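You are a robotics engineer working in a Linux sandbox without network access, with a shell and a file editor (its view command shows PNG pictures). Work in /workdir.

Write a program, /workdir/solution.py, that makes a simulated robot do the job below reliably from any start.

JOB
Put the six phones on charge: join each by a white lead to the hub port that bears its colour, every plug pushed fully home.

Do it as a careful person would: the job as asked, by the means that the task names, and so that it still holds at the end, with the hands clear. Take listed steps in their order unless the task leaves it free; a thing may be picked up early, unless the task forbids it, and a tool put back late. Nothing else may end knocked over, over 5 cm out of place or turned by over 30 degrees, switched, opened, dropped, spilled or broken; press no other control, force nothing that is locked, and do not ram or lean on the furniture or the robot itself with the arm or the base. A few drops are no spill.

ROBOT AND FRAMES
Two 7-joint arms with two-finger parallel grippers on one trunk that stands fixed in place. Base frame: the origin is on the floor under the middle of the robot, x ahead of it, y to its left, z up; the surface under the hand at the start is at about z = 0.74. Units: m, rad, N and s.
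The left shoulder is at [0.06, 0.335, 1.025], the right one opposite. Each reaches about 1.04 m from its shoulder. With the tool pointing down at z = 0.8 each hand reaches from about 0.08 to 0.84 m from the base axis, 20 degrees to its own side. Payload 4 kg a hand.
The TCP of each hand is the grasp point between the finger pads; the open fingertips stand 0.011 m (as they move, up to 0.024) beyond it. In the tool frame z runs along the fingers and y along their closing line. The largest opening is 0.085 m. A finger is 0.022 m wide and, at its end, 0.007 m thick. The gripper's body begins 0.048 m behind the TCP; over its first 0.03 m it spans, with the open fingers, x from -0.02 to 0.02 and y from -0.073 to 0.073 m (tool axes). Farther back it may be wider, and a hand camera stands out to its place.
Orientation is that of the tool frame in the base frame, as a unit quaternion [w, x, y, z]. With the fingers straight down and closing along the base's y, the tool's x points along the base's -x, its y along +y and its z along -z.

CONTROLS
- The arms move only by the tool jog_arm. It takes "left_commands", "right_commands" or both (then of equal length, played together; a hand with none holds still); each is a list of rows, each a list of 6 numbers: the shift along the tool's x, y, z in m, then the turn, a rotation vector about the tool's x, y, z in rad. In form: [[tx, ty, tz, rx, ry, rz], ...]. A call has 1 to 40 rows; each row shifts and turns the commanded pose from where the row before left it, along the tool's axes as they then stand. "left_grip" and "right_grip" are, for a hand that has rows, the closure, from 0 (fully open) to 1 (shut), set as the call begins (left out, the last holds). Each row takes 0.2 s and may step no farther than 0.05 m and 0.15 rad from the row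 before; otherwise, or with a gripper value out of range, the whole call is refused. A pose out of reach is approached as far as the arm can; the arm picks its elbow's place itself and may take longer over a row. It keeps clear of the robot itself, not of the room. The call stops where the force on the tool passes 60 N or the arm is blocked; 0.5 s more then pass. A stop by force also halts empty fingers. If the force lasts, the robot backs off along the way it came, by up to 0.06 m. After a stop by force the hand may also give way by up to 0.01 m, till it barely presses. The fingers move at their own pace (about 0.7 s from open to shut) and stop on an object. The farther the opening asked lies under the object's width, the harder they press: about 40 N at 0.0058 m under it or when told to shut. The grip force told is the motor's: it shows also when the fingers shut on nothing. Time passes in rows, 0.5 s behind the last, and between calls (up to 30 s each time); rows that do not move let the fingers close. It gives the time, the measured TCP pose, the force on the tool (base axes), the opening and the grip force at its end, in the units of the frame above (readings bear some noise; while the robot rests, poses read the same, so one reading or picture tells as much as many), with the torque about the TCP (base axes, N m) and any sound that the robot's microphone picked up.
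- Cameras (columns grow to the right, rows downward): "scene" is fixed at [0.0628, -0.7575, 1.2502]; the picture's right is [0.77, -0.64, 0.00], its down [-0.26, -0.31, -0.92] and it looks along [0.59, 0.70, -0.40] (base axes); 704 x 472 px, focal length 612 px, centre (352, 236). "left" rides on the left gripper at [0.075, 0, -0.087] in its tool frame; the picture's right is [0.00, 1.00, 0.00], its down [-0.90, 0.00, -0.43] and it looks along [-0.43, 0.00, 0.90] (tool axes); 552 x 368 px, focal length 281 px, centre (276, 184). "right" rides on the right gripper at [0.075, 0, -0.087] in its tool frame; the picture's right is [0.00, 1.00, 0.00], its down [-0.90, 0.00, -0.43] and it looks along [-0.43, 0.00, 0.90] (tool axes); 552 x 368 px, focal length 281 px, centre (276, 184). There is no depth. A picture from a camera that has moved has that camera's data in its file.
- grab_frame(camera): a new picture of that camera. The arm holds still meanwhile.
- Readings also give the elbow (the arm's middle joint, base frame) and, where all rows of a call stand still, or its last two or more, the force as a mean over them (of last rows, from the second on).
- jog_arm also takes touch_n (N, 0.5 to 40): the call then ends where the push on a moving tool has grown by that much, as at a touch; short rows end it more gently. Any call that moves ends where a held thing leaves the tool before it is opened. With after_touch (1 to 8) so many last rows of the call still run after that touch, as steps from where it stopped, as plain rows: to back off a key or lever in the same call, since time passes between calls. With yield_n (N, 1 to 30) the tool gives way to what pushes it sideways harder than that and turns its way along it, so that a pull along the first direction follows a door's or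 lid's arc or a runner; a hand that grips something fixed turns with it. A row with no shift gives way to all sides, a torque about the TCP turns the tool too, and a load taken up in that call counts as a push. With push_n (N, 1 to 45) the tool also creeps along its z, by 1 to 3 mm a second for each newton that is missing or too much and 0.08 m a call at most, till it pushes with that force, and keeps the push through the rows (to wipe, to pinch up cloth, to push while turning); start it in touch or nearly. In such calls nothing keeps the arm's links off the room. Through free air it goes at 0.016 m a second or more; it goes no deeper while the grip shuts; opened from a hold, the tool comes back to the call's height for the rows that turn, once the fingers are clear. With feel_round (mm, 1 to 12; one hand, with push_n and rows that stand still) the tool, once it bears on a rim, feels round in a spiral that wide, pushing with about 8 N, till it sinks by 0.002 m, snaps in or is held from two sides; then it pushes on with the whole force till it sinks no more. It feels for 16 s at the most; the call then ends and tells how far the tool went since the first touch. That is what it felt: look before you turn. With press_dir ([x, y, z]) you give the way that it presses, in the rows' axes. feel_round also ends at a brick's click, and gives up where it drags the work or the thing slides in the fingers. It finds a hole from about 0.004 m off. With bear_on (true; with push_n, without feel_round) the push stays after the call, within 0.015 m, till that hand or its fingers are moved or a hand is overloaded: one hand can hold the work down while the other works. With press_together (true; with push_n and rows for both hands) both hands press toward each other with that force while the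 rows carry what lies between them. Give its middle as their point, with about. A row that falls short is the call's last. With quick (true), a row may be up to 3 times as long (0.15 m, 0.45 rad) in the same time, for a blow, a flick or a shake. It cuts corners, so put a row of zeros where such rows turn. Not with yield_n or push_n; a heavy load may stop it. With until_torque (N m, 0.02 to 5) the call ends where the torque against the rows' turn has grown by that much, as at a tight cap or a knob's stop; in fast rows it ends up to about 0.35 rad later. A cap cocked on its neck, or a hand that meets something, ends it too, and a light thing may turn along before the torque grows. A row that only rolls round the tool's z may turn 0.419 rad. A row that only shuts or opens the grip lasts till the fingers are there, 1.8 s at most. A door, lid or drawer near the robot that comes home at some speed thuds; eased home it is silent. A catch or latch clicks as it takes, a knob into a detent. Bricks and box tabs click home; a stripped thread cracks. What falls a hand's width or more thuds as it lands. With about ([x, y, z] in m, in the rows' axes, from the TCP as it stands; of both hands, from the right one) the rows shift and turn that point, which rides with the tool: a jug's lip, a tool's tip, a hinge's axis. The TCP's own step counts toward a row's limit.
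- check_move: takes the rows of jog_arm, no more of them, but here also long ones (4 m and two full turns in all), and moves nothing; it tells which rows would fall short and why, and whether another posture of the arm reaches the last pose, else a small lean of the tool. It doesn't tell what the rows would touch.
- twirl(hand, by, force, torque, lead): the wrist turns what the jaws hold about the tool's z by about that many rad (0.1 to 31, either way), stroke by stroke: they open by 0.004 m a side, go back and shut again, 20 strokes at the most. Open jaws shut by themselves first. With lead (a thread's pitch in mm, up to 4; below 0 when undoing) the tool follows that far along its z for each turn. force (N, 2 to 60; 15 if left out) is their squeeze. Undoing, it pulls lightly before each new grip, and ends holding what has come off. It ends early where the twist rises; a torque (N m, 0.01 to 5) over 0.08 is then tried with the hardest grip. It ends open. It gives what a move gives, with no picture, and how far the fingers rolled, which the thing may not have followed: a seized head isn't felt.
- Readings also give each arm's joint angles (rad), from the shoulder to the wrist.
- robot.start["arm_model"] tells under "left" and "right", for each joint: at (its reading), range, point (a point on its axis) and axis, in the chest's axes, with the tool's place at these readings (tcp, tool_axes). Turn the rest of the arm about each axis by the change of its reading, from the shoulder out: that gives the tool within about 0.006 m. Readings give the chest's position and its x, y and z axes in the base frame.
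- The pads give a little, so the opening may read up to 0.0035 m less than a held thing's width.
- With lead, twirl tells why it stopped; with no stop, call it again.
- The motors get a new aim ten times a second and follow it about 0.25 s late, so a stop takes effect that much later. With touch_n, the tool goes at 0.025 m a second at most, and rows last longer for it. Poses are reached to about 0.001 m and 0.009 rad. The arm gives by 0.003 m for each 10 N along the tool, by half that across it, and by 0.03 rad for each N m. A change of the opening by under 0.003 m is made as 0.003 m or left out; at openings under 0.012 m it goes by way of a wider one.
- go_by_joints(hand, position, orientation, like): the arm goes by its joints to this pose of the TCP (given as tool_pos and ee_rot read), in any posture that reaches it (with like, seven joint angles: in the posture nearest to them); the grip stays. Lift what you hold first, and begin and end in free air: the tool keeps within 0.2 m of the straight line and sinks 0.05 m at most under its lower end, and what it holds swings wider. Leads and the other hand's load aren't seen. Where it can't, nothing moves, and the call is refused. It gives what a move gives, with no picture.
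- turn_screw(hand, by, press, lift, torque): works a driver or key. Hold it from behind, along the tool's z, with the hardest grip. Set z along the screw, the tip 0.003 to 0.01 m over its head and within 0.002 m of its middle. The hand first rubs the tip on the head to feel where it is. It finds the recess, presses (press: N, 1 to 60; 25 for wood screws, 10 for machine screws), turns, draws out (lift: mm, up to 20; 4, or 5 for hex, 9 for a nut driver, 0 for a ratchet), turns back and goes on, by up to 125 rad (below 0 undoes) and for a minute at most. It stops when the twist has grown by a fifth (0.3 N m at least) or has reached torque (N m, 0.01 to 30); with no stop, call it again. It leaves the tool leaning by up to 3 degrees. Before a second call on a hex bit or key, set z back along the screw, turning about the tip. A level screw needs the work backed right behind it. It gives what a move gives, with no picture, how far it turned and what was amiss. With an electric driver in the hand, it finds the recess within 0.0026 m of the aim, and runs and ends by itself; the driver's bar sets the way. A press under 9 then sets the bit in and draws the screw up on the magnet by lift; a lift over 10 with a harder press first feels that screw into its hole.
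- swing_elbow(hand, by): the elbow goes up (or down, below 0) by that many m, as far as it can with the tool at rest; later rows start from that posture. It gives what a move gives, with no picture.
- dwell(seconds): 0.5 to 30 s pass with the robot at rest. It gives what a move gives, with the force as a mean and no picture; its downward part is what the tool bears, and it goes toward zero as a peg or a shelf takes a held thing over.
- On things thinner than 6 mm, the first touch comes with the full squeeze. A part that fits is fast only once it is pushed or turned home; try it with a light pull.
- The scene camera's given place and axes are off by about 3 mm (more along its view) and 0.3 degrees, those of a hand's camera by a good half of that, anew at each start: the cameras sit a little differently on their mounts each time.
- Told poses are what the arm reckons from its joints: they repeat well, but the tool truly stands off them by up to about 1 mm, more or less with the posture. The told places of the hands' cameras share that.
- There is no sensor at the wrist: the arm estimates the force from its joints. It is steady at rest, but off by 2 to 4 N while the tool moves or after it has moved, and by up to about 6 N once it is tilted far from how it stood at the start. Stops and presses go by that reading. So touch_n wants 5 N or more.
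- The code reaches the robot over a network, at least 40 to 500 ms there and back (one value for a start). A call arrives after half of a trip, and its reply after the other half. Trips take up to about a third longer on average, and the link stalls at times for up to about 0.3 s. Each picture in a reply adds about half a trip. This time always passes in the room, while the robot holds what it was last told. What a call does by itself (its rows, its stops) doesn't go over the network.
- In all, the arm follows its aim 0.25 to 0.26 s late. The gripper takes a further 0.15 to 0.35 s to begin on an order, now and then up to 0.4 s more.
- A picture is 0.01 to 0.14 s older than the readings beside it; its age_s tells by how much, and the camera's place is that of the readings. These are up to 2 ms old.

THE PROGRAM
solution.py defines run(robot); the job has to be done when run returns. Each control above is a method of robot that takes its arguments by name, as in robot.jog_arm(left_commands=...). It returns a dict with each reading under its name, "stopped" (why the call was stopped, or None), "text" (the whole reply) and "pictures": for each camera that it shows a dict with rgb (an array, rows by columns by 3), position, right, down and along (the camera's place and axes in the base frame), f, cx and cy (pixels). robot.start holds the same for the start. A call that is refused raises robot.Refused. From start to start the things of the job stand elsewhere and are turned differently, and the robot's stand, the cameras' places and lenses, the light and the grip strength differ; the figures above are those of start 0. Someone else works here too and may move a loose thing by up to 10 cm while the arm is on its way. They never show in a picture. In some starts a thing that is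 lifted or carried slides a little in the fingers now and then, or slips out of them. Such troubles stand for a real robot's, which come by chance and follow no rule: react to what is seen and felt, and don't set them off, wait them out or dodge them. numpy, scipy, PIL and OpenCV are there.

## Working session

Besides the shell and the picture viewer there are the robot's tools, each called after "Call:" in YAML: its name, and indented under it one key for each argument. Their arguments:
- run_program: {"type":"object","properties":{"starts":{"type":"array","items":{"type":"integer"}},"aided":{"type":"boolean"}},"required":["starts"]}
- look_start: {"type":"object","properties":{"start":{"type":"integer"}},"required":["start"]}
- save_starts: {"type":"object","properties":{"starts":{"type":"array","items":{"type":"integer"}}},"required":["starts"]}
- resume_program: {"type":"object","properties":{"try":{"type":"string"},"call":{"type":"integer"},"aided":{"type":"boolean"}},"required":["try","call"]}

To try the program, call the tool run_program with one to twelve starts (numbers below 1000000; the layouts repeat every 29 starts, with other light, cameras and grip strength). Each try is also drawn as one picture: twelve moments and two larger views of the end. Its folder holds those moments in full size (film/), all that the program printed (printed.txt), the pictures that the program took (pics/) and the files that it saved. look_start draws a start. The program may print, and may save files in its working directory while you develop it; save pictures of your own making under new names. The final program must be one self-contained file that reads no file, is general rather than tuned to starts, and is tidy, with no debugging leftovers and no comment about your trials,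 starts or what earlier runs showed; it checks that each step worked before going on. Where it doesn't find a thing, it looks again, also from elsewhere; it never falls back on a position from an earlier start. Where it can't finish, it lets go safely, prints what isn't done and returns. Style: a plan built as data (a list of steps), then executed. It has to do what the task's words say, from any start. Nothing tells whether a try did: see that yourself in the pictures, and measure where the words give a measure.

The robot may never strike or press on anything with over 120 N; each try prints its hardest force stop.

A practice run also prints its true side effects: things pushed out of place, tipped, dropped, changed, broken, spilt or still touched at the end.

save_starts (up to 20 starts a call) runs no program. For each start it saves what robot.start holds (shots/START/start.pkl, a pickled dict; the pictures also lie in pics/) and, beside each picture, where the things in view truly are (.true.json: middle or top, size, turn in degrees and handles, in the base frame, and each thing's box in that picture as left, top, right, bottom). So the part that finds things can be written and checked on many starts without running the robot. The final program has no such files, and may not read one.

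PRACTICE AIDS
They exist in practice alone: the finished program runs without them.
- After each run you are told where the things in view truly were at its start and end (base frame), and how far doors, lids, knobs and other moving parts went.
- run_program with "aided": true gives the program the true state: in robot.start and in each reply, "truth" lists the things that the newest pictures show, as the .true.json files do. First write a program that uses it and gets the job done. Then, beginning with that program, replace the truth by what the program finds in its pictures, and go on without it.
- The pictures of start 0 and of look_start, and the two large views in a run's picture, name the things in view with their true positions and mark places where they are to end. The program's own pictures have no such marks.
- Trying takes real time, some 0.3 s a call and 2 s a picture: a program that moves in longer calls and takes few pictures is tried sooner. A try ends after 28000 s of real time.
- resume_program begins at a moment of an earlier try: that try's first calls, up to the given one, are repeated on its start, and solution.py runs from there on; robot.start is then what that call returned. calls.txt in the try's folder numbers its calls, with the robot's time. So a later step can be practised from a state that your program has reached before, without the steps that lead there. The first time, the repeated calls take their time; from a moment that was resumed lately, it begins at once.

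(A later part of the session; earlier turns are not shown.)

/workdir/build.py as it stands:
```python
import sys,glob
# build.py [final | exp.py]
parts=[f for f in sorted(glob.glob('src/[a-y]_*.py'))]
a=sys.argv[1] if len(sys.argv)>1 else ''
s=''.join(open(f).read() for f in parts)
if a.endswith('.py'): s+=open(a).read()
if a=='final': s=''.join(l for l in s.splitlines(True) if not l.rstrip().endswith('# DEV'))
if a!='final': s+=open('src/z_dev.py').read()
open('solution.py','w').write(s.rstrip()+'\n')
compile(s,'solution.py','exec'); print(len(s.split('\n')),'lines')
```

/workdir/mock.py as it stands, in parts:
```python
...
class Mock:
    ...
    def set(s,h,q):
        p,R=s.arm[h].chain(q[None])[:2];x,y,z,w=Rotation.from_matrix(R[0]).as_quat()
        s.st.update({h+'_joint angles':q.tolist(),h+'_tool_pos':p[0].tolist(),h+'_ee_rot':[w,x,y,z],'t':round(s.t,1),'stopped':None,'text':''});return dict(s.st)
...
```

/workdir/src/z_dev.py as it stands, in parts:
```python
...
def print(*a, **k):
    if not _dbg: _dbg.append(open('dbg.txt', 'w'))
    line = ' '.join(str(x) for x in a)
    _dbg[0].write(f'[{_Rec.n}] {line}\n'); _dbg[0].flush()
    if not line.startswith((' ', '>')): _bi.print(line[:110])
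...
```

```bash
cd /workdir && sed -n 520,1215p solution.py
```

```text
PORT_PITCH = 0.042
PORT_ROW = (np.arange(6) - 2.5) * PORT_PITCH
LABEL_SIZE, LABEL_OFF = (0.010, 0.034), -0.026
HUES = {"red": 0, "orange": 25, "yellow": 50, "green": 130, "blue": 222, "purple": 272}


@dataclass(frozen=True)
class Kind:
    """A kind of plug. Sizes are thickness, width and length: x, y and z of the plug's own frame,
    whose origin is the middle of the body's front face and whose z points to the tip."""
    name: str
    body: tuple
    tip: tuple
    hole: tuple


LARGE = Kind("large", (0.008, 0.016, 0.021), (0.0045, 0.012, 0.009), (0.006, 0.0135))
SMALL = Kind("small", (0.0065, 0.0124, 0.0195), (0.0026, 0.0082, 0.0066), (0.0035, 0.0094))
SMALL_FLAT = replace(SMALL, body=(0.0124, 0.0065, 0.0195))      # the same, taken by its flat faces


@dataclass
class Link:
    """A phone and the port of its colour: where the socket for each kind of plug is, and which kinds are in."""
    colour: str
    holes: dict
    plugged: set = field(default_factory=set)


def find_hub(view):
    """The frame of the hub's top, from its row of coloured labels on white; None if it is not in view."""
    colour = saturation(view.rgb)
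    white = np.clip(view.rgb.min(2) / (0.8 * np.percentile(view.grey, 99)), 0, 1)
    best = (0.33, None)
    for heading in sorted(range(-30, 31, 3), key=abs):
        sheet = Sheet(Pose(vec(0.5, 0, TABLE_ABOUT + HUB_HEIGHT), turn(Z, heading)), 0.4, 0.55, 2 * MM)
        flat_colour, flat_white = view.flatten(sheet, colour), view.flatten(sheet, white)
        label = sheet.mean(flat_colour, LABEL_SIZE, (LABEL_OFF, 0))
        beside = sheet.mean(flat_colour, LABEL_SIZE, (LABEL_OFF / 2, 0))
        top = np.minimum(*(sheet.mean(flat_white, (0.008, 0.04), (x, 0)) for x in (-0.011, 0.011)))
        port = np.sqrt(np.maximum(label - beside, 0)) * top
        row = sum(sheet.mean(port, (sheet.step, sheet.step), (0, y)) for y in PORT_ROW) / len(PORT_ROW)
        place, score = sheet.peak(row)
        if score > best[0]:
            best = (score, Pose(place, sheet.frame.rot))
    return best[1]


def match_hole(view, near, kind, reach):
    """The likeliest middle of a socket for this kind of plug, in the plane of the frame near, and its contrast.

    A socket is darker than its rim on all four sides."""
    if not view.sees(near.pos, 12):
        return near.pos, 0
    depth, width = kind.hole
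    band = 0.7 * MM
    sheet = Sheet(near, reach + 0.006, reach + 0.01, 0.15 * MM)
    flat = view.flatten(sheet, np.log(view.rgb.mean(2) + 20))
    rises = []
    for size, at in (((band, width - 2 * MM), X[:2]), ((depth - MM, band), Y[:2])):
        for side in (1, -1):
            rim, inside = (sheet.mean(flat, size, tuple(side * at * (vec(depth, width) + way * band) / 2))
                           for way in (1, -1))
            rises.append(np.maximum(rim - inside, 0))
    place, contrast = sheet.peak(sheet.only_middle(np.prod(rises, 0) ** 0.25, reach))
    return place, contrast * (np.abs(near.local(place)).max() < reach - 2 * sheet.step)


def spot_hole(view, near, kind, reach):
    """The middle of a socket; None if it doesn't show. It shows less from afar, where the picture blurs it."""
    place, contrast = match_hole(view, near, kind, reach)
    return place if contrast > np.clip(0.02 / norm(near.pos - view.eye), 0.06, 0.13) else None


def locate_hole(views, near, kind, reach):
    """The middle of a socket from two views or more; None if they don't agree on one."""
    seen = [(view, spot_hole(view, near, kind, reach)) for view in views]
    seen = [(view, place) for view, place in seen if place is not None]
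    if len(seen) < 2:
        return None
    place, miss = meeting_point(*zip(*seen))
    return place if miss < 1.2 * MM else None


def measure_hub(views, rough):
    """The frame of the hub's top, from its ports; None if too few of them show. The rough one may be a port off."""
    spots = [locate_hole(views, rough.shifted(y * rough.rot[:, 1]), LARGE, 0.012)
             for y in (np.arange(len(PORT_ROW) + 2) - 3.5) * PORT_PITCH]
    rows = [[(y, place) for y, place in zip(PORT_ROW, spots[first:]) if place is not None] for first in (1, 0, 2)]
    found = max(rows, key=len)
    if len(found) < 4 or found[-1][0] - found[0][0] < 4.5 * PORT_PITCH:
        return None
    slope, middle = np.polyfit([y for y, _ in found], np.array([place for _, place in found]), 1)
    if max(norm(middle + y * slope - place) for y, place in found) > 3 * MM:
        return None
    return Pose(middle, turn(Z, bearing(slope) - 90))


def find_sockets(views, hub):
    """The middles of the sockets in the phones' tops: colourless spots in a coloured edge."""
    colours = [saturation(view.rgb) for view in views]
    sheets, scores = [], []
    for height in np.arange(0.08, 0.18, 0.004):
        sheet = Sheet(hub.shifted(hub.rot @ vec(0.12, 0, height)), 0.13, 0.24, MM)
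        answers = []
        for view, colour in zip(views, colours):
            flat = view.flatten(sheet, colour)
            around = [sheet.mean(flat, (0.005, 0.01), (0, y)) for y in (-0.013, 0.013)]
            around += [sheet.mean(flat, (0.0015, 0.012), (x, 0)) + 0.1 for x in (-0.0042, 0.0042)]
            answers.append(np.min(around, 0) - sheet.mean(flat, (0.004, 0.01)))
        sheets.append(sheet)
        scores.append(np.sort(answers, 0)[-2])
    scores, sockets = np.array(scores), []
    while scores.max() > 0.1 and len(sockets) < len(PORT_ROW):
        level, row, column = np.unravel_index(scores.argmax(), scores.shape)
        scores[:, max(row - 25, 0):row + 25, max(column - 35, 0):column + 35] = 0
        place = locate_hole(views, Pose(sheets[level].point(row, column), hub.rot), SMALL, 0.004)
        if place is not None:
            sockets.append(place)
    return sockets


def hue_at(views, frame, half_x, half_y, white):
    """The hue, in degrees, of the most colourful part of a patch."""
    sheet = Sheet(frame, half_x, half_y, 0.5 * MM)
    pixels = np.vstack([view.flatten(sheet).reshape(-1, 3) for view in views]) / white
    chroma = pixels.max(1) - pixels.min(1)
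    colour = np.median(pixels[chroma >= np.percentile(chroma, 60)], 0)
    return float(cv2.cvtColor(np.float32([[colour]]), cv2.COLOR_RGB2HSV)[0, 0, 0])


def name_colours(hues):
    """One colour name for each hue, no name twice; None if the hues don't fit the names."""
    misfit = np.abs(wrap(np.array(hues)[:, None] - np.array(list(HUES.values()))))
    rows, columns = linear_sum_assignment(misfit ** 2)
    return [list(HUES)[k] for k in columns] if misfit[rows, columns].max() < 30 else None


def read_colours(views, hub, sockets):
    """The links that are to be made, port by port from the left; None if a colour is unclear."""
    strip = Sheet(hub.shifted(0.012 * hub.rot[:, 0]), 0.004, 0.12, MM)
    white = np.median(np.vstack([view.flatten(strip).reshape(-1, 3) for view in views]), 0)
    ports = [hub.point([0, y, 0]) for y in PORT_ROW[::-1]]
    labels = name_colours([hue_at(views, Pose(port + LABEL_OFF * hub.rot[:, 0], hub.rot), 0.004, 0.015, white)
                           for port in ports])
    cases = name_colours([hue_at(views, Pose(socket, hub.rot), 0.003, 0.02, white) for socket in sockets])
    if not labels or not cases:
        return None
    return [Link(colour, {LARGE: port, SMALL: sockets[cases.index(colour)]}) for colour, port in zip(labels, ports)]


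# ---------------------------------------------------------------- plugs in pictures

ROUNDING = 0.85 * MM                    # of a plug's edges
SLEEVE_RADII = 2.8 * MM, 2.3 * MM       # of the sleeve behind its body


@dataclass
class Sighting:
    """A plug as seen: where the middle of its body is, and where it points."""
    view: View
    kind: Kind
    pos: np.ndarray
    heading: float
    score: float
    crowding: float


def relief(view):
    """For each pixel, by what share it is brighter than the table round it."""
    small = cv2.resize(view.grey, None, fx=0.25, fy=0.25, interpolation=cv2.INTER_AREA).astype(np.uint8)
    floor = 0.85 * np.median(small[:small.shape[0] * 3 // 5])
    window = 2 * int(np.clip(3.0 / (view.eye[2] - TABLE_ABOUT), 7, 25)) + 1
    ground = cv2.resize(cv2.medianBlur(np.maximum(small, np.uint8(floor)), window), view.grey.shape[::-1])
    return (view.grey / (ground + 1.0) - 1).astype(np.float32)


def darkness(view):
    """1 on black things such as the hub's mains cable, 0 on the table and its shadows."""
    return np.clip((-0.3 - relief(view)) / 0.2, 0, 1)


def whiteness(view, hidden):
    """The same as the relief on white things; 0 on the table, on colours and on hidden blocks."""
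    white = np.maximum(relief(view), 0) * (saturation(view.rgb) < 0.25)
    for block in hidden:
        corners = block.frame.point(list(itertools.product(*zip(block.low, block.high))))
        if ((corners - view.eye) @ view.axes[2]).min() > 0.01:
            cv2.fillConvexPoly(white, cv2.convexHull(view.project(corners).astype(np.int32)), 0)
    return white


def match_outline(view, white, frame, kind, reach):
    """How well a plug fits near the origin of a frame whose x is the way it points and whose y is its width.

    Gives the place of the body's middle, the score, and how much white lies right beside it."""
    thick, wide, long = kind.body
    sight = (frame.pos - view.eye) @ frame.rot
    long, wide = vec(long, wide) + 0.25 * thick * np.abs(sight[:2] / sight[2])
    sheet = Sheet(frame, reach + 0.034, reach + 0.026, 0.7 * MM)
    flat = view.flatten(sheet, white)
    row, column = sheet.middle
    level = max(np.percentile(flat[row - 8:row + 9, column - 8:column + 9], 80), 0.25)
    flat = np.clip((flat / level - 0.2) / 0.5, 0, 1).astype(np.float32)

    def pair(size, x, y):
        return sheet.mean(flat, size, (x, y)) + sheet.mean(flat, size, (x, -y))

    neck = np.minimum(sheet.mean(flat, (0.008, 0.003), (-long / 2 - 0.005, 0)),
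                      sheet.mean(flat, (0.008, 0.003), (-long / 2 - 0.014, 0)) + 0.2)
    flanks = pair((long, 0.003), 0, wide / 2 + 0.0018) / 2
    shoulders = pair((0.003, wide / 2 - 0.003), -long / 2 - 0.002, wide / 4 + 0.0025) / 2
    ahead = sheet.mean(flat, (0.006, 0.006), (long / 2 + kind.tip[2] + 0.004, 0))
    rim = pair((long - 0.001, 0.002), 0, wide / 2 - 0.0013) / 2
    ends = sum(sheet.mean(flat, (0.002, wide - 0.001), (x, 0)) for x in (long / 2 - 0.0013, 0.0013 - long / 2)) / 2
    score = (0.3 * sheet.mean(flat, (long, wide)) + 0.3 * rim + 0.2 * ends + 0.2 * neck
             - 0.35 * flanks - 0.25 * shoulders - 0.15 * ahead)
    score = sheet.only_middle(score, reach)
    best = np.unravel_index(score.argmax(), sheet.shape)
    return sheet.point(*best), float(score[best]), float(pair((0.026, 0.011), 0, wide / 2 + 0.0075)[best])


def lying_plugs(view, area, half_x, half_y, hidden):
    """The plugs that lie on the table round the origin of the frame area, the clearest first."""
    white, dark = whiteness(view, hidden), darkness(view)
    sheet = Sheet(area.shifted(0.005 * Z), half_x, half_y, 1.5 * MM)
    flat = view.flatten(sheet, np.clip((white - 0.08) / 0.3, 0, 1))
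    bulk = sheet.mean(flat, (0.0095, 0.0095))
    bulk = np.where(bulk > 0.8, bulk + sheet.mean(flat, (0.018, 0.018)), 0) * (sheet.mean(flat, (0.05, 0.05)) < 0.6)
    found = []
    for _ in range(40):
        if bulk.max() <= 0:
            break
        row, column = np.unravel_index(bulk.argmax(), bulk.shape)
        cv2.circle(bulk, (int(column), int(row)), 9, 0, -1)
        place = sheet.point(row, column)

        def attempt(kind, heading, reach):
            pos, score, crowding = match_outline(view, white, Pose(place, turn(Z, heading)), kind, reach)
            return Sighting(view, kind, pos, wrap(heading), score, crowding)

        best = max((attempt(kind, heading, 0.008) for kind in (LARGE, SMALL) for heading in range(0, 360, 15)),
                   key=lambda plug: plug.score)
        place = best.pos
        best = max((attempt(kind, best.heading + more, 0.003) for kind in (LARGE, SMALL) for more in range(-10, 11, 2)),
                   key=lambda plug: plug.score)
        if best.score > 0.68:
            beside = Sheet(Pose(best.pos, turn(Z, best.heading)), 0.012, best.kind.body[1] / 2 + 0.013, MM)
            found.append(replace(best, crowding=best.crowding + 3 * float(view.flatten(beside, dark).mean())))
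    found.sort(key=lambda plug: -plug.score)
    return [plug for k, plug in enumerate(found) if all(norm(plug.pos - other.pos) > 0.011 for other in found[:k])]


@functools.cache
def plug_edges(kind):
    """The edges of a plug's body and tip, cut into stretches: starts, ends, the normals of the two faces that
    meet there, how round they are, and the widths of those faces."""
    edges = []
    for size, length, rounding in ((kind.body, -kind.body[2], ROUNDING), (kind.tip, kind.tip[2], ROUNDING / 3)):
        half = vec(*size) / 2 - rounding
        for axis, a, b in itertools.product(range(3), (1, -1), (1, -1)):
            way, one, two = np.roll(np.eye(3), -axis, 0)
            middle = length / 2 * Z + half * (a * one + b * two)
            pieces = stretches(middle - half * way, middle + half * way, int(np.ceil(size[axis] / 0.003)))
            edges += [(start, end, (a * one, b * two), rounding, (two @ size, one @ size))
                      for start, end in zip(*pieces) if length < 0 or start[2] > 0.002]
    return [np.array(part) for part in zip(*edges)]


def plug_outline(kind, eye):
    """The lines that a plug shows from a point, in its own frame: starts, ends, outward normals, and whether
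    each is a border of the white part."""
    starts, ends, faces, rounding, widths = plug_edges(kind)
    middles = (starts + ends) / 2
    shown = (faces * unit(eye - middles)[:, None]).sum(2) * widths
    border, crease = shown.prod(1) < 0, (shown.min(1) > 1.5 * MM) & (middles[:, 2] < 0)
    normals = unit(np.cross(ends - starts, eye - middles))
    normals *= np.sign((normals * faces.sum(1)).sum(1, keepdims=True))
    bulge = rounding[:, None] * np.where(border[:, None], normals, unit(faces.sum(1)))
    across = unit(np.cross(Z, eye))
    by_sleeve = (faces[..., 2].min(1) < 0) & (np.abs(middles @ across) < 0.0035)
    kept = (border | crease) & ~by_sleeve
    lines = list(zip(*(part[kept] for part in (starts + bulge, ends + bulge, normals, border & (middles[:, 2] < 0)))))
    for normal in (across, -across):
        sleeve = (radius * normal - (kind.body[2] + back) * Z for radius, back in zip(SLEEVE_RADII, (0.004, 0.01)))
        lines += [(start, end, normal, True) for start, end in zip(*stretches(*sleeve, 2))]
    return [np.array(part) for part in zip(*lines)]


def middle_of(plug, kind):
    return plug.point([0, 0, -kind.body[2] / 2])


def slide_outline(view, kind, plug, reach, count=1):
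    """Slide a plug's outline over a picture by up to so many pixels; the best scores, and the poses there.

    Its two sides and the lines across it all have to show."""
    starts, ends, _, _ = plug_outline(kind, plug.local(view.eye))
< truncated lines 299-389 >
...]]


def paired_spots(views, near, kind, find_spots):
    """The likeliest places where spots of two pictures meet."""
    pairs = []
    for spots in itertools.product(*(find_spots(view, near, kind) for view in views)):
        scores, places = zip(*spots)
        place, miss = meeting_point(views, places)
        if miss < 0.004 and (np.abs(place - near) < (0.07, 0.09, 0.07)).all():
            pairs.append((sum(scores) - 30 * miss, place))
    places = []
    for _, place in sorted(pairs, key=lambda pair: -pair[0]):
        if all(norm(place - other) > 0.008 for other in places):
            places.append(place)
    return places[:3]


def best_fit(views, kind, guesses, reach, near):
    """The pose of a plug that is within so many pixels of one of these guesses, and the share of it that shows.

    The share counts for less where the plug is far from the place near."""
    matches = []
    for guess in guesses:
        scores, plugs = zip(*(slide_outline(view, kind, guess, reach)[0] for view in views))
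        place, miss = meeting_point(views, [plug.pos for plug in plugs])
        matches.append((np.mean(scores) - 30 * miss, Pose(place, guess.rot)))
    fits = [fit_plug(views, kind, [guess] * len(views), [20] * 6, 0.6)
            for _, guess in sorted(matches, key=lambda match: -match[0])[:8]]
    fits = [(plug, share - 3 * max(0, norm(plug.pos - near) - 0.05)) for plug, share in fits]
    return max(fits, key=lambda fit: fit[1], default=(None, 0))


def hanging_plug(views, near, kind):
    """The pose of a plug that hangs near a place, from two pictures, and the share of it that shows.

    Its x points back toward the last camera."""
    plug, share = None, 0
    for find_spots, tilt in ((upright_spots, 20), (bright_spots, 60)):
        if share < 0.78:
            tilts = [pair for pair in itertools.product(range(-tilt, tilt + 1, 20), range(-tilt, tilt + 1, 10))
                     if np.hypot(*pair) < 1.2 * tilt]
            guesses = [hanging_pose(kind, place, bearing(place - views[-1].eye) + yaw, *pair)
                       for place in paired_spots(views, near, kind, find_spots)
                       for yaw in range(-80, 81, 20) for pair in tilts]
            plug, share = max((plug, share), best_fit(views, kind, guesses, 11, near), key=lambda fit: fit[1])
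    if plug and plug.local(views[-1].eye)[0] < 0:
        plug = plug * Pose(np.zeros(3), turn(Z, 180))
    return plug, share


def follow_plug(view, kind, last, reach):
    """The pose of a plug that may have shifted across the picture by so many pixels, and the share of it that shows."""
    guesses = [last] + [guess for _, guess in slide_outline(view, kind, last, reach, 2)]
    fits = [fit_plug([view], kind, [guess], (1, 1, 0.05, 0.1, 0.1, 0.1), 0.3, (2, 1.5)) for guess in guesses]
    return max(fits, key=lambda fit: fit[1] - 10 * norm(fit[0].pos - last.pos))


def follow_hanging(view, kind, last):
    """The same for a plug that hangs, and so keeps its height."""
    plug, share = follow_plug(view, kind, last, 24)
    sight = middle_of(plug, kind) - view.eye
    return plug.shifted(sight * (last.pos[2] - plug.pos[2]) / sight[2]), share


def refit_hanging(views, kind, last):
    """The same from all pictures of the plug, unless the last one shows that it has moved."""
    turns = [Rotation.from_rotvec(last.rot @ np.radians(change)).as_matrix()
             for change in itertools.product((0, -14, 14), repeat=3)]
    together = best_fit(views, kind, [last.turned(rot, middle_of(last, kind)) for rot in turns], 14, last.pos)
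    alone = follow_hanging(views[-1], kind, last)
    return together if together[1] > 0.85 * alone[1] else alone
# ---------------------------------------------------------------- hands

LEAD_LENGTH = 0.47
LEAD_SPAN = 0.38        # the farthest that its two plugs are taken apart
EASY_SPAN = 0.325       # leaves slack for a cord that runs round a hand


class Rig:
    """The robot with its latest readings, its two hands and what they have to keep clear of."""

    def __init__(self, robot):
        self.robot, self.reading = robot, dict(robot.start)
        self.blocks = [TRUNK, Block(BASE, (0.28, -1, 0), (2, 1, TABLE_ABOUT + 0.21), 0.03)]
        self.left, self.right = Hand(self, "left", 1, LARGE), Hand(self, "right", -1, SMALL)
        self.left.other, self.right.other = self.right, self.left
        self.hands = self.left, self.right
        self.sounds = []

    def call(self, control, **arguments):
        try:
            reply = getattr(self.robot, control)(**arguments)
        except self.robot.Refused as refusal:
            raise NoWay(f"{control} was refused: {refusal}") from None
        self.reading.update(reply)
        if reply.get("heard"):
            self.sounds.append(str(reply["heard"]))
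        for hand in self.hands:
            if hand.plug and hand.opening < hand.held_width - 2.5 * MM:
                hand.plug, hand.slipped = None, True
                raise Slipped(f"the plug slipped out of the {hand.name} hand")
        return reply

    def go_together(self, goals, spans=(EASY_SPAN, LEAD_SPAN)):
        """Take both hands to their goals by turns, within the first of these distances that leaves them a way."""
        for span in spans:
            moves = self._turns(goals, span)
            if moves:
                for hand, legs in moves:
                    hand.follow(legs)
                return
        raise NoWay("the hands are in each other's way")

    def _turns(self, goals, span):
        """Moves of one hand at a time that keep the hands within span of each other; None if none are found."""
        queue, order = [], itertools.count()

        def offer(places, moves):
            rest = {hand: norm(places[hand][0].pos - goal.pos) + 0.05 * (places[hand][0] is not goal)
                    for hand, goal in goals.items()}
            for hand, goal in goals.items():
                stops = [places[hand][0].toward(goal, share).shifted(dodge) for share in (0.7, 0.4, 0)
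                         for dodge in (0 * Z, 0.08 * Z, 0.08 * hand.side * Y)]
                for stop in [goal] + stops if rest[hand] else []:
                    to_go = norm(stop.pos - goal.pos) + 0.05 * (stop is not goal)
                    if stop is goal or norm(stop.pos - places[hand][0].pos) > 0.03:
                        cost = to_go + rest[hand.other] + 0.06 * len(moves)
                        heapq.heappush(queue, (cost, next(order), places, moves, hand, stop))

        offer({hand: (hand.pose, hand.joints) for hand in self.hands}, [])
        for _ in range(40):
            if not queue:
                break
            _, _, places, moves, hand, stop = heapq.heappop(queue)
            other, other_joints = places[hand.other]
            planner = hand.planner(other_joints=other_joints)
            try:
                legs = planner.route(*places[hand], stop, 0.06, (other.pos, span))
            except NoWay:
                continue
            places, moves = {**places, hand: legs[-1]}, moves + [(hand, legs)]
            if all(places[hand][0] is goal for hand, goal in goals.items()):
                return moves
            offer(places, moves)
        return None

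    def wait(self, seconds):
        self.call("dwell", seconds=seconds)


class Hand:
    """One arm with its gripper and its camera. Each hand deals with one kind of plug."""

    def __init__(self, rig, name, side, kind):
        self.rig, self.name, self.side, self.kind = rig, name, side, kind
        self.arm = Arm(rig.reading["arm_model"][name], np.array(rig.reading["chest position"]))
        self.other = None
        self.mount = CAMERA
        self.plug = None        # the pose, in the tool frame, of the plug that it holds
        self.held_width = 0     # of that plug between the fingers
        self.wrong_end = False  # whether it is of the other hand's kind
        self.doubtful = False   # whether that pose may be wrong
        self.slipped = False    # whether the fingers have shut as a plug left them
        self.most_lean = None   # of the fingers from a plug, if the arm is to reach the next socket with it

    def _read(self, what):
        return self.rig.reading[f"{self.name}_{what}"]

    @property
    def pose(self):
        w, x, y, z = self._read("ee_rot")
        return Pose(np.array(self._read("tool_pos")), Rotation.from_quat([x, y, z, w]).as_matrix())

    @property
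    def joints(self):
        return np.array(self._read("joint angles"))

    @property
    def opening(self):
        return self._read("width")

    @property
    def force(self):
        return np.array(self._read("ft_force"))

    @property
    def tip(self):
        """Where the tip of the held plug is."""
        return (self.pose * self.plug).point(self.kind.tip[2] * Z)

    def planner(self, alone=False, opening=None, other_joints=None):
        other_joints = self.other.joints if other_joints is None else other_joints
        middles, radii = self.other.arm.balls(other_joints[None], self.other.opening)
        return Planner(self.arm, self.opening if opening is None else opening, self.rig.blocks,
                       (middles[0] + 10 * alone * Z, radii), 1.5 if self.plug else np.inf)

    def go(self, goal, stray=0.15, tether=None, then=None):
        """Go through free air."""
        self.follow(self.planner().route(self.pose, self.joints, goal, stray, tether, then))

    def follow(self, legs):
        """Go through these poses in these postures. The robot carries a thing only where the tool turns evenly."""
        for pose, joints in legs:
            parts = self.arm.even_parts(self.joints, joints) if self.plug else joints[None]
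            stops = [Pose(*stop) for stop in zip(*self.arm.chain(parts)[:2])]
            try:
                for stop, like in zip(stops[:-1] + [pose], parts):
                    self._travel(stop, like)
            except NoWay:
                self.arm.refused.append(joints)
                raise

    def _travel(self, pose, joints):
        start, (x, y, z, w) = self.pose, Rotation.from_matrix(pose.rot).as_quat().tolist()
        reply = self.rig.call("go_by_joints", hand=self.name, position=pose.pos.tolist(),
                              orientation=[w, x, y, z], like=joints.tolist())
        if norm(self.pose.pos - pose.pos) > 0.01 or np.abs(self.joints - joints).max() > 0.8:
            if norm(self.force) > 10:
                self.jog(self.pose.toward(start, min(1, 0.08 / (norm(start.pos - self.pose.pos) + MM))))
            raise Setback(f"the {self.name} arm did not get where it was sent: {reply['stopped']}")

    def ranked(self, poses, alone=False):
        """These poses, those that the arm reaches best first; each has to be a little better than those before it."""
        planner = self.planner(alone)
        efforts = [planner.effort(pose) + 0.15 * k for k, pose in enumerate(poses)]
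        return [poses[k] for k in np.argsort(efforts, kind="stable")]

    def go_first(self, poses, **options):
        """Go to the first of these poses to which there is a way."""
        for pose in poses:
            with contextlib.suppress(NoWay):
                return self.go(pose, **options)
        raise NoWay(f"the {self.name} arm has no safe way to {np.round(poses[0].pos, 3)}")

    def go_any(self, poses, **options):
        """Go to the best of these poses to which there is a way."""
        self.go_first(self.ranked(poses), **options)

    def go_by_way_of(self, stops, goal, stray, tether, then):
        """Go to the goal by way of the best of these poses from which there is a way on."""
        planner = self.planner()
        for stop in self.ranked(stops):
            with contextlib.suppress(NoWay):
                legs = planner.route(self.pose, self.joints, stop, stray, tether, then)
                return self.follow(legs + planner.route(*legs[-1], goal, stray, tether, then))
        raise NoWay(f"the {self.name} arm has no safe way to {np.round(goal.pos, 3)}")

    def jog(self, goal, step=0.02, **options):
        """Go a short way in a straight line, by this much in each row."""
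        start = self.pose
        shift, twist = goal.pos - start.pos, start.turn_to(goal)
        count = int(np.clip(np.ceil(max(norm(shift) / step, norm(twist) / 0.1)), 1, 40))
        rows = [np.concatenate([shift @ start.toward(goal, k / count).rot, twist]) / count for k in range(count)]
        return self.rig.call("jog_arm", **{f"{self.name}_commands": np.array(rows).tolist()}, **options)

    def nudge(self, shift, step=0.02, **options):
        return self.jog(self.pose.shifted(shift), step, **options)

    def settle(self, goal):
        """Go a short way, and make up for what the arm falls short."""
        for _ in range(5):
            self.jog(goal, step=3 * MM)
            if norm((self.pose.pos - goal.pos)[:2]) < 0.3 * MM:
                break

    def bear_down(self, force):
        """Press straight down with this force till the hand is moved again."""
        self.rig.call("jog_arm", **{f"{self.name}_commands": np.zeros((12, 6)).tolist()},
                      push_n=force, press_dir=(-Z @ self.pose.rot).tolist(), bear_on=True)

    def open_to(self, opening):
        closure = float(np.clip(1 - opening / FULL_OPENING, 0, 1))
        return self.nudge(np.zeros(3), **{f"{self.name}_grip": closure})

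    def grip(self, plug, kind):
        """Shut the fingers on a plug at this pose, which they draw into their middle; tell whether they hold it."""
        held = self.pose.inverse() * plug
        middle, way = middle_of(held, kind) * (1, 0, 1), unit(held.rot[:, 2] * (1, 0, 1))
        self.open_to(0)
        self.held_width, self.wrong_end, self.doubtful = self.opening, kind is self.other.kind, False
        if abs(self.opening - kind.body[1]) < 1.5 * MM:
            self.plug = Pose(middle + kind.body[2] / 2 * way, np.column_stack([np.cross(Y, way), Y, way]))
        return self.plug is not None

    def release(self, opening):
        self.plug, self.slipped = None, False
        self.open_to(opening)

    def let_hang(self, opening=0.05):
        self.release(opening)
        self.jog(self.pose.backed(0.06).shifted(0.03 * Z))

    def look(self):
        """Take a picture. Fully open fingers show in it where the camera truly sits."""
        shot = self.rig.call("grab_frame", camera=self.name)["pictures"][self.name]
        if self.mount is CAMERA and self.opening > FULL_OPENING - MM:
            self.mount = find_mount(shot, self.pose)
        return View(shot, self.pose.point(self.mount))

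    def look_down(self, eye, lean=20):
        rots = [(back, overhand(-self.side * heading, lean + 140 * back))
                for back in (0, 0.06, 0.12) for heading in (0, 20, -20, 40, -40)]
        self.go_any([Pose(eye - back * X - rot @ self.mount, rot) for back, rot in rots])
        return self.look()


# ---------------------------------------------------------------- the job
```

```bash
cd /workdir && export OMP_NUM_THREADS=1 OPENBLAS_NUM_THREADS=1 && python3 - <<'E'
s=open('build.py').read()
s=s.replace("s=''.join(open(f).read() for f in parts)","s='\\n\\n\\n'.join(open(f).read().strip('\\n') for f in parts)+'\\n\\n\\n'")
s=s.replace("if a!='final': s+=","if a=='final':\n    import re; s=re.sub(r'\\n{4,}','\\n\\n\\n',s)\nif a!='final': s+=")
open('build.py','w').write(s)
E
python3 build.py final && sed -n 815,912p solution.py && python3 - <<'E'
import ast,re,builtins
s=open('/workdir/solution.py').read(); t=ast.parse(s)
# unused top-level names / methods, undefined names
defs=[n.name for n in ast.walk(t) if isinstance(n,(ast.FunctionDef,ast.ClassDef))]
for n in t.body:
    if isinstance(n,ast.Assign):
        for x in n.targets:
            defs+= [e.id for e in ast.walk(x) if isinstance(e,ast.Name)]
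    if isinstance(n,(ast.Import,ast.ImportFrom)): defs+=[a.name for a in n.names]
print('unused',[d for d in set(defs) if len(re.findall(r'\b'+d+r'\b',s))<2])
stores={n.id for n in ast.walk(t) if isinstance(n,ast.Name) and not isinstance(n.ctx,ast.Load)}|set(defs)|{a.arg for n in ast.walk(t) if isinstance(n,ast.arguments) for a in n.args+n.kwonlyargs+([n.vararg] if n.vararg else [])+([n.kwarg] if n.kwarg else [])}|{n.name for n in ast.walk(t) if isinstance(n,ast.ExceptHandler)}
print('undefined',{n.id for n in ast.walk(t) if isinstance(n,ast.Name) and isinstance(n.ctx,ast.Load)}-stores-set(dir(builtins)))
for f in ast.walk(t):
    if isinstance(f,ast.FunctionDef):
        st={n.id for n in ast.walk(f) if isinstance(n,ast.Name) and isinstance(n.ctx,ast.Store)}
        ld={n.id for n in ast.walk(f) if isinstance(n,ast.Name) and isinstance(n.ctx,ast.Load)}
        if st-ld-{'_'}: print(f.name, st-ld-{'_'})
E
cat t9.py | head -40
```

```text
2108 lines

    Its two sides and the lines across it all have to show."""
    starts, ends, _, _ = plug_outline(kind, plug.local(view.eye))
    a, b = view.project(plug.point(starts)), view.project(plug.point(ends))
    ways = (b - a) @ [1j, -1]
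    lengths, ways = np.abs(ways), ways ** 2 / np.abs(ways)
    parts = np.where(np.abs(ends - starts)[:, 2] < 1e-6, 2, starts @ np.cross(Z, plug.local(view.eye)) > 0)
    corner = np.floor(np.minimum(a, b).min(0)).astype(int)
    size = np.ceil(np.maximum(a, b).max(0)).astype(int) - corner + 1
    templates = np.zeros((3, size[1], size[0], 2), np.float32)
    weights = np.column_stack([ways.real, ways.imag]) / np.bincount(parts, 4 * lengths)[parts, None]
    for share in (0.125, 0.375, 0.625, 0.875):
        columns, rows = np.round(a + share * (b - a) - corner).astype(int).T
        np.add.at(templates, (parts, rows, columns), weights)
    window = cv2.warpAffine(view.edge_ways, np.float32([[1, 0, reach - corner[0]], [0, 1, reach - corner[1]]]),
                            tuple(int(n) for n in size + 2 * reach), flags=cv2.INTER_NEAREST)
    scores = np.array([cv2.matchTemplate(window, template, cv2.TM_CCORR) for template in templates])
    scores = (scores.mean(0) + scores.min(0)) / 2
    if reach > 50:
        clutter = cv2.blur(np.linalg.norm(window, axis=2), (41, 41))
        scores -= 0.6 * clutter[size[1] // 2:, size[0] // 2:][:len(scores), :len(scores)]
    scale = (plug.pos - view.eye) @ view.axes[2] / view.lens[0, 0]
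    found = []
    for _ in range(count):
        _, score, _, best = cv2.minMaxLoc(scores)
        cv2.circle(scores, best, 10, -1, -1)
        found.append((score, plug.shifted(scale * (vec(*best) - reach) @ view.axes[:2])))
    return found


def fit_plug(views, kind, guesses, freedom, trust, reaches=(3, 2, 1.5)):
    """The pose of a plug whose outline fits all pictures, as it was in the last one, and the share that shows.

    Guesses are its poses in the pictures. Freedom tells by how many mm they may be off along the last camera's axes,
    and by how many degrees about the plug's. Trust tells how sure it is that the plug is brighter than its ground."""
    def moved(change, k):
        sway = change[6 + 3 * k:9 + 3 * k] if k < len(views) - 1 else 0
        rot = Rotation.from_rotvec(np.radians(change[3:6])).as_matrix()
        return (guesses[k] * Pose(middle - rot @ middle, rot)).shifted((change[:3] + sway) * MM @ views[-1].axes)

    def misses(change):
        return np.concatenate([weight * ((view.project(moved(change, k).point(points)) - pixels) * normals).sum(1)
                               for k, (view, (points, pixels, normals, weight)) in enumerate(zip(views, edges))])

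    def costs(change):
        gaps = misses(change) * 4 / reach
        return np.concatenate([reach / 4 * np.sign(gaps) * np.sqrt(np.log1p(gaps ** 2)), 0.3 * change / spread])

    middle = vec(0, 0, -kind.body[2] / 2)
    spread = np.concatenate([freedom, np.full(3 * len(views) - 3, 0.7)])
    change = np.zeros(len(spread))
    for reach in reaches:
        edges = []
        for k, view in enumerate(views):
            pose = moved(change, k)
            starts, ends, outward, white = plug_outline(kind, pose.local(view.eye))
            pixels, normals, steep = seek_edges(view, pose.point(starts), pose.point(ends),
                                                pose.point(starts - 2 * MM * outward), reach, trust * white)
            edges.append(((starts + ends) / 2, pixels, normals, np.clip((steep - 3) / 10, 0.01, 1)))
        change = least_squares(costs, change, max_nfev=12).x
    weights = np.concatenate([edge[3] for edge in edges])
    near = np.exp(-(misses(change) / weights / 0.8) ** 2)
    return moved(change, len(views) - 1), float((weights * near).mean())


def hanging_pose(kind, middle, heading, pitch, roll):
    rot = turn(Z, heading) @ turn(X, roll) @ underhand(0, pitch)
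    return Pose(middle + kind.body[2] / 2 * rot[:, 2], rot)


def upright_spots(view, near, kind):
    """Where a picture seems to show the middle of a plug that hangs about straight, with scores."""
    heading, spots = bearing(near - view.eye), []
    for share, yaw, roll in itertools.product((0.85, 1, 1.18), range(-60, 91, 30), range(-20, 21, 10)):
        guess = hanging_pose(kind, view.eye + share * (near - view.eye), heading + yaw, 0, roll)
        spots += [(score, middle_of(plug, kind)) for score, plug in slide_outline(view, kind, guess, 90, 5)]
    kept = []
    for score, place in sorted(spots, key=lambda spot: -spot[0]):
        if all(norm(view.project(place) - view.project(other)) > 6 for _, other in kept):
            kept.append((score, place))
    return kept[:25]


def bright_spots(view, near, kind):
    """Where a picture shows bright blobs of a plug's size near a place, with scores."""
    scale = (near - view.eye) @ view.axes[2] / view.lens[0, 0]
    middle = view.project(near).astype(int)
    smooth = cv2.GaussianBlur(view.grey, (0, 0), 0.35 * kind.body[1] / scale)
    xx, yy, xy = (cv2.Sobel(smooth, -1, *order) for order in ((2, 0), (0, 2), (1, 1)))
    bulge = -(xx + yy) / 2 - np.hypot((xx - yy) / 2, xy)
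    peaks = np.argwhere((bulge == cv2.dilate(bulge, np.ones((11, 11)))) & (bulge > 0))
    peaks = sorted((peak for peak in peaks if norm(peak[::-1] - middle) < 120), key=lambda peak: -bulge[tuple(peak)])
    return [(0.5 * bulge[tuple(peak)] / bulge[tuple(peaks[0])],
             near + scale * (peak[::-1] - view.project(near)) @ view.axes[:2]) for peak in peaks[:12]]


def paired_spots(views, near, kind, find_spots):
    """The likeliest places where spots of two pictures meet."""
unused ['__mul__', 'numpy']
undefined {'np'}
from mock import *
import traceback
from multiprocessing import Pool
def retry(j,f):
    for j.attempt in range(4):
        try: f();j.attempt=0;return
        except NoWay as e:
            builtins.print('  retry',f.__name__,e)
            if j.attempt==3: raise
class Blank:
    def flatten(s,sheet,im): return np.zeros(sheet.shape,np.float32)
_wo=Job.ways_out
def ways_out(s,h,p):
    dev.whiteness=lambda v,h:np.zeros(1);dev.darkness=lambda v:0;w=_wo(s,h,replace(p,view=Blank()));s.way=w[0] if w else 0;builtins.print('  drag',s.table.local(p.pos).round(2),w[:1]);return w
Job.ways_out=ways_out
def one(start,verbose,colours):
    H=stub_site(start);r=Mock(start,verbose);j=Job(r);L,R=j.rig.hands
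    P=true_plugs(start)
    dev.lying_plugs=lambda v,a,hx,hy,hid:[p for p in P if (np.abs(a.local(p.pos)[:2])<(hx,hy)).all()]
    dev.hanging_plug=lambda v,near,k:(Pose(near,underhand(j.facing(L if k is LARGE else R),0)),1)
    dev.follow_plug=lambda v,k,last,f:(last,1);dev.refit_hanging=lambda v,k,last:(last,1)
    dev.spot_hole=lambda v,near,k,r:near.pos;dev.spot_hole.c=1
    Job.report=lambda *a:None;Job.push_home=lambda s,h,m:(h.jog(s.tool_for(h,m).shifted(-.007*Z)),True)[1]
    Job.feel_rim=lambda s,h,m:s.tool_for(h,m)
    dev.print=lambda *a,**k:None
    j.survey();dev.whiteness=lambda v,h:None
    for n,colour in enumerate(colours):
        j.turn_to(j.links[n]);side=1 if n<3 else -1;kind=LARGE if n<3 else SMALL
        mine=[p for p in true_plugs(start) if p.kind is kind and side*H.local(p.pos)[1]>0]
        P[:]=[mine[n%3] if n%3<len(mine) else Sighting(None,kind,H.point([.12+.06*(n%3),(.36-.08*(n%3))*side,-.037]),0,.9,0)];j.bare.clear()
        
        for _ in range(2):
            if not (L.plug or R.plug): j.pick_up();j.tried=[];P[0].pos=P[0].pos+getattr(j,'way',0)
            j.way=0
        if n%3==0 and 'lay' in sys.argv:
            j.lay_out();P[:]=[Sighting(None,kind,H.point([-.05,.3*side,-.037]),180,.9,0)];j.pick_up();j.tried=[]
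        if 'across' in sys.argv:
            h=L if L.plug else R;h.wrong_end=True;j.attempt=1;j.lay_out();j.attempt=0;c=h.pose.pos;h.wrong_end=False
            P[:]=[Sighting(None,h.other.kind,j.table.point([FRONT+.015,-.05*h.side,.004]),j.facing(h),.9,0)];j.pick_up();j.tried=[]
            if not h.other.plug: builtins.print('  not picked',start,n);P[0].pos=P[0].pos+j.way;j.pick_up();j.tried=[]
```

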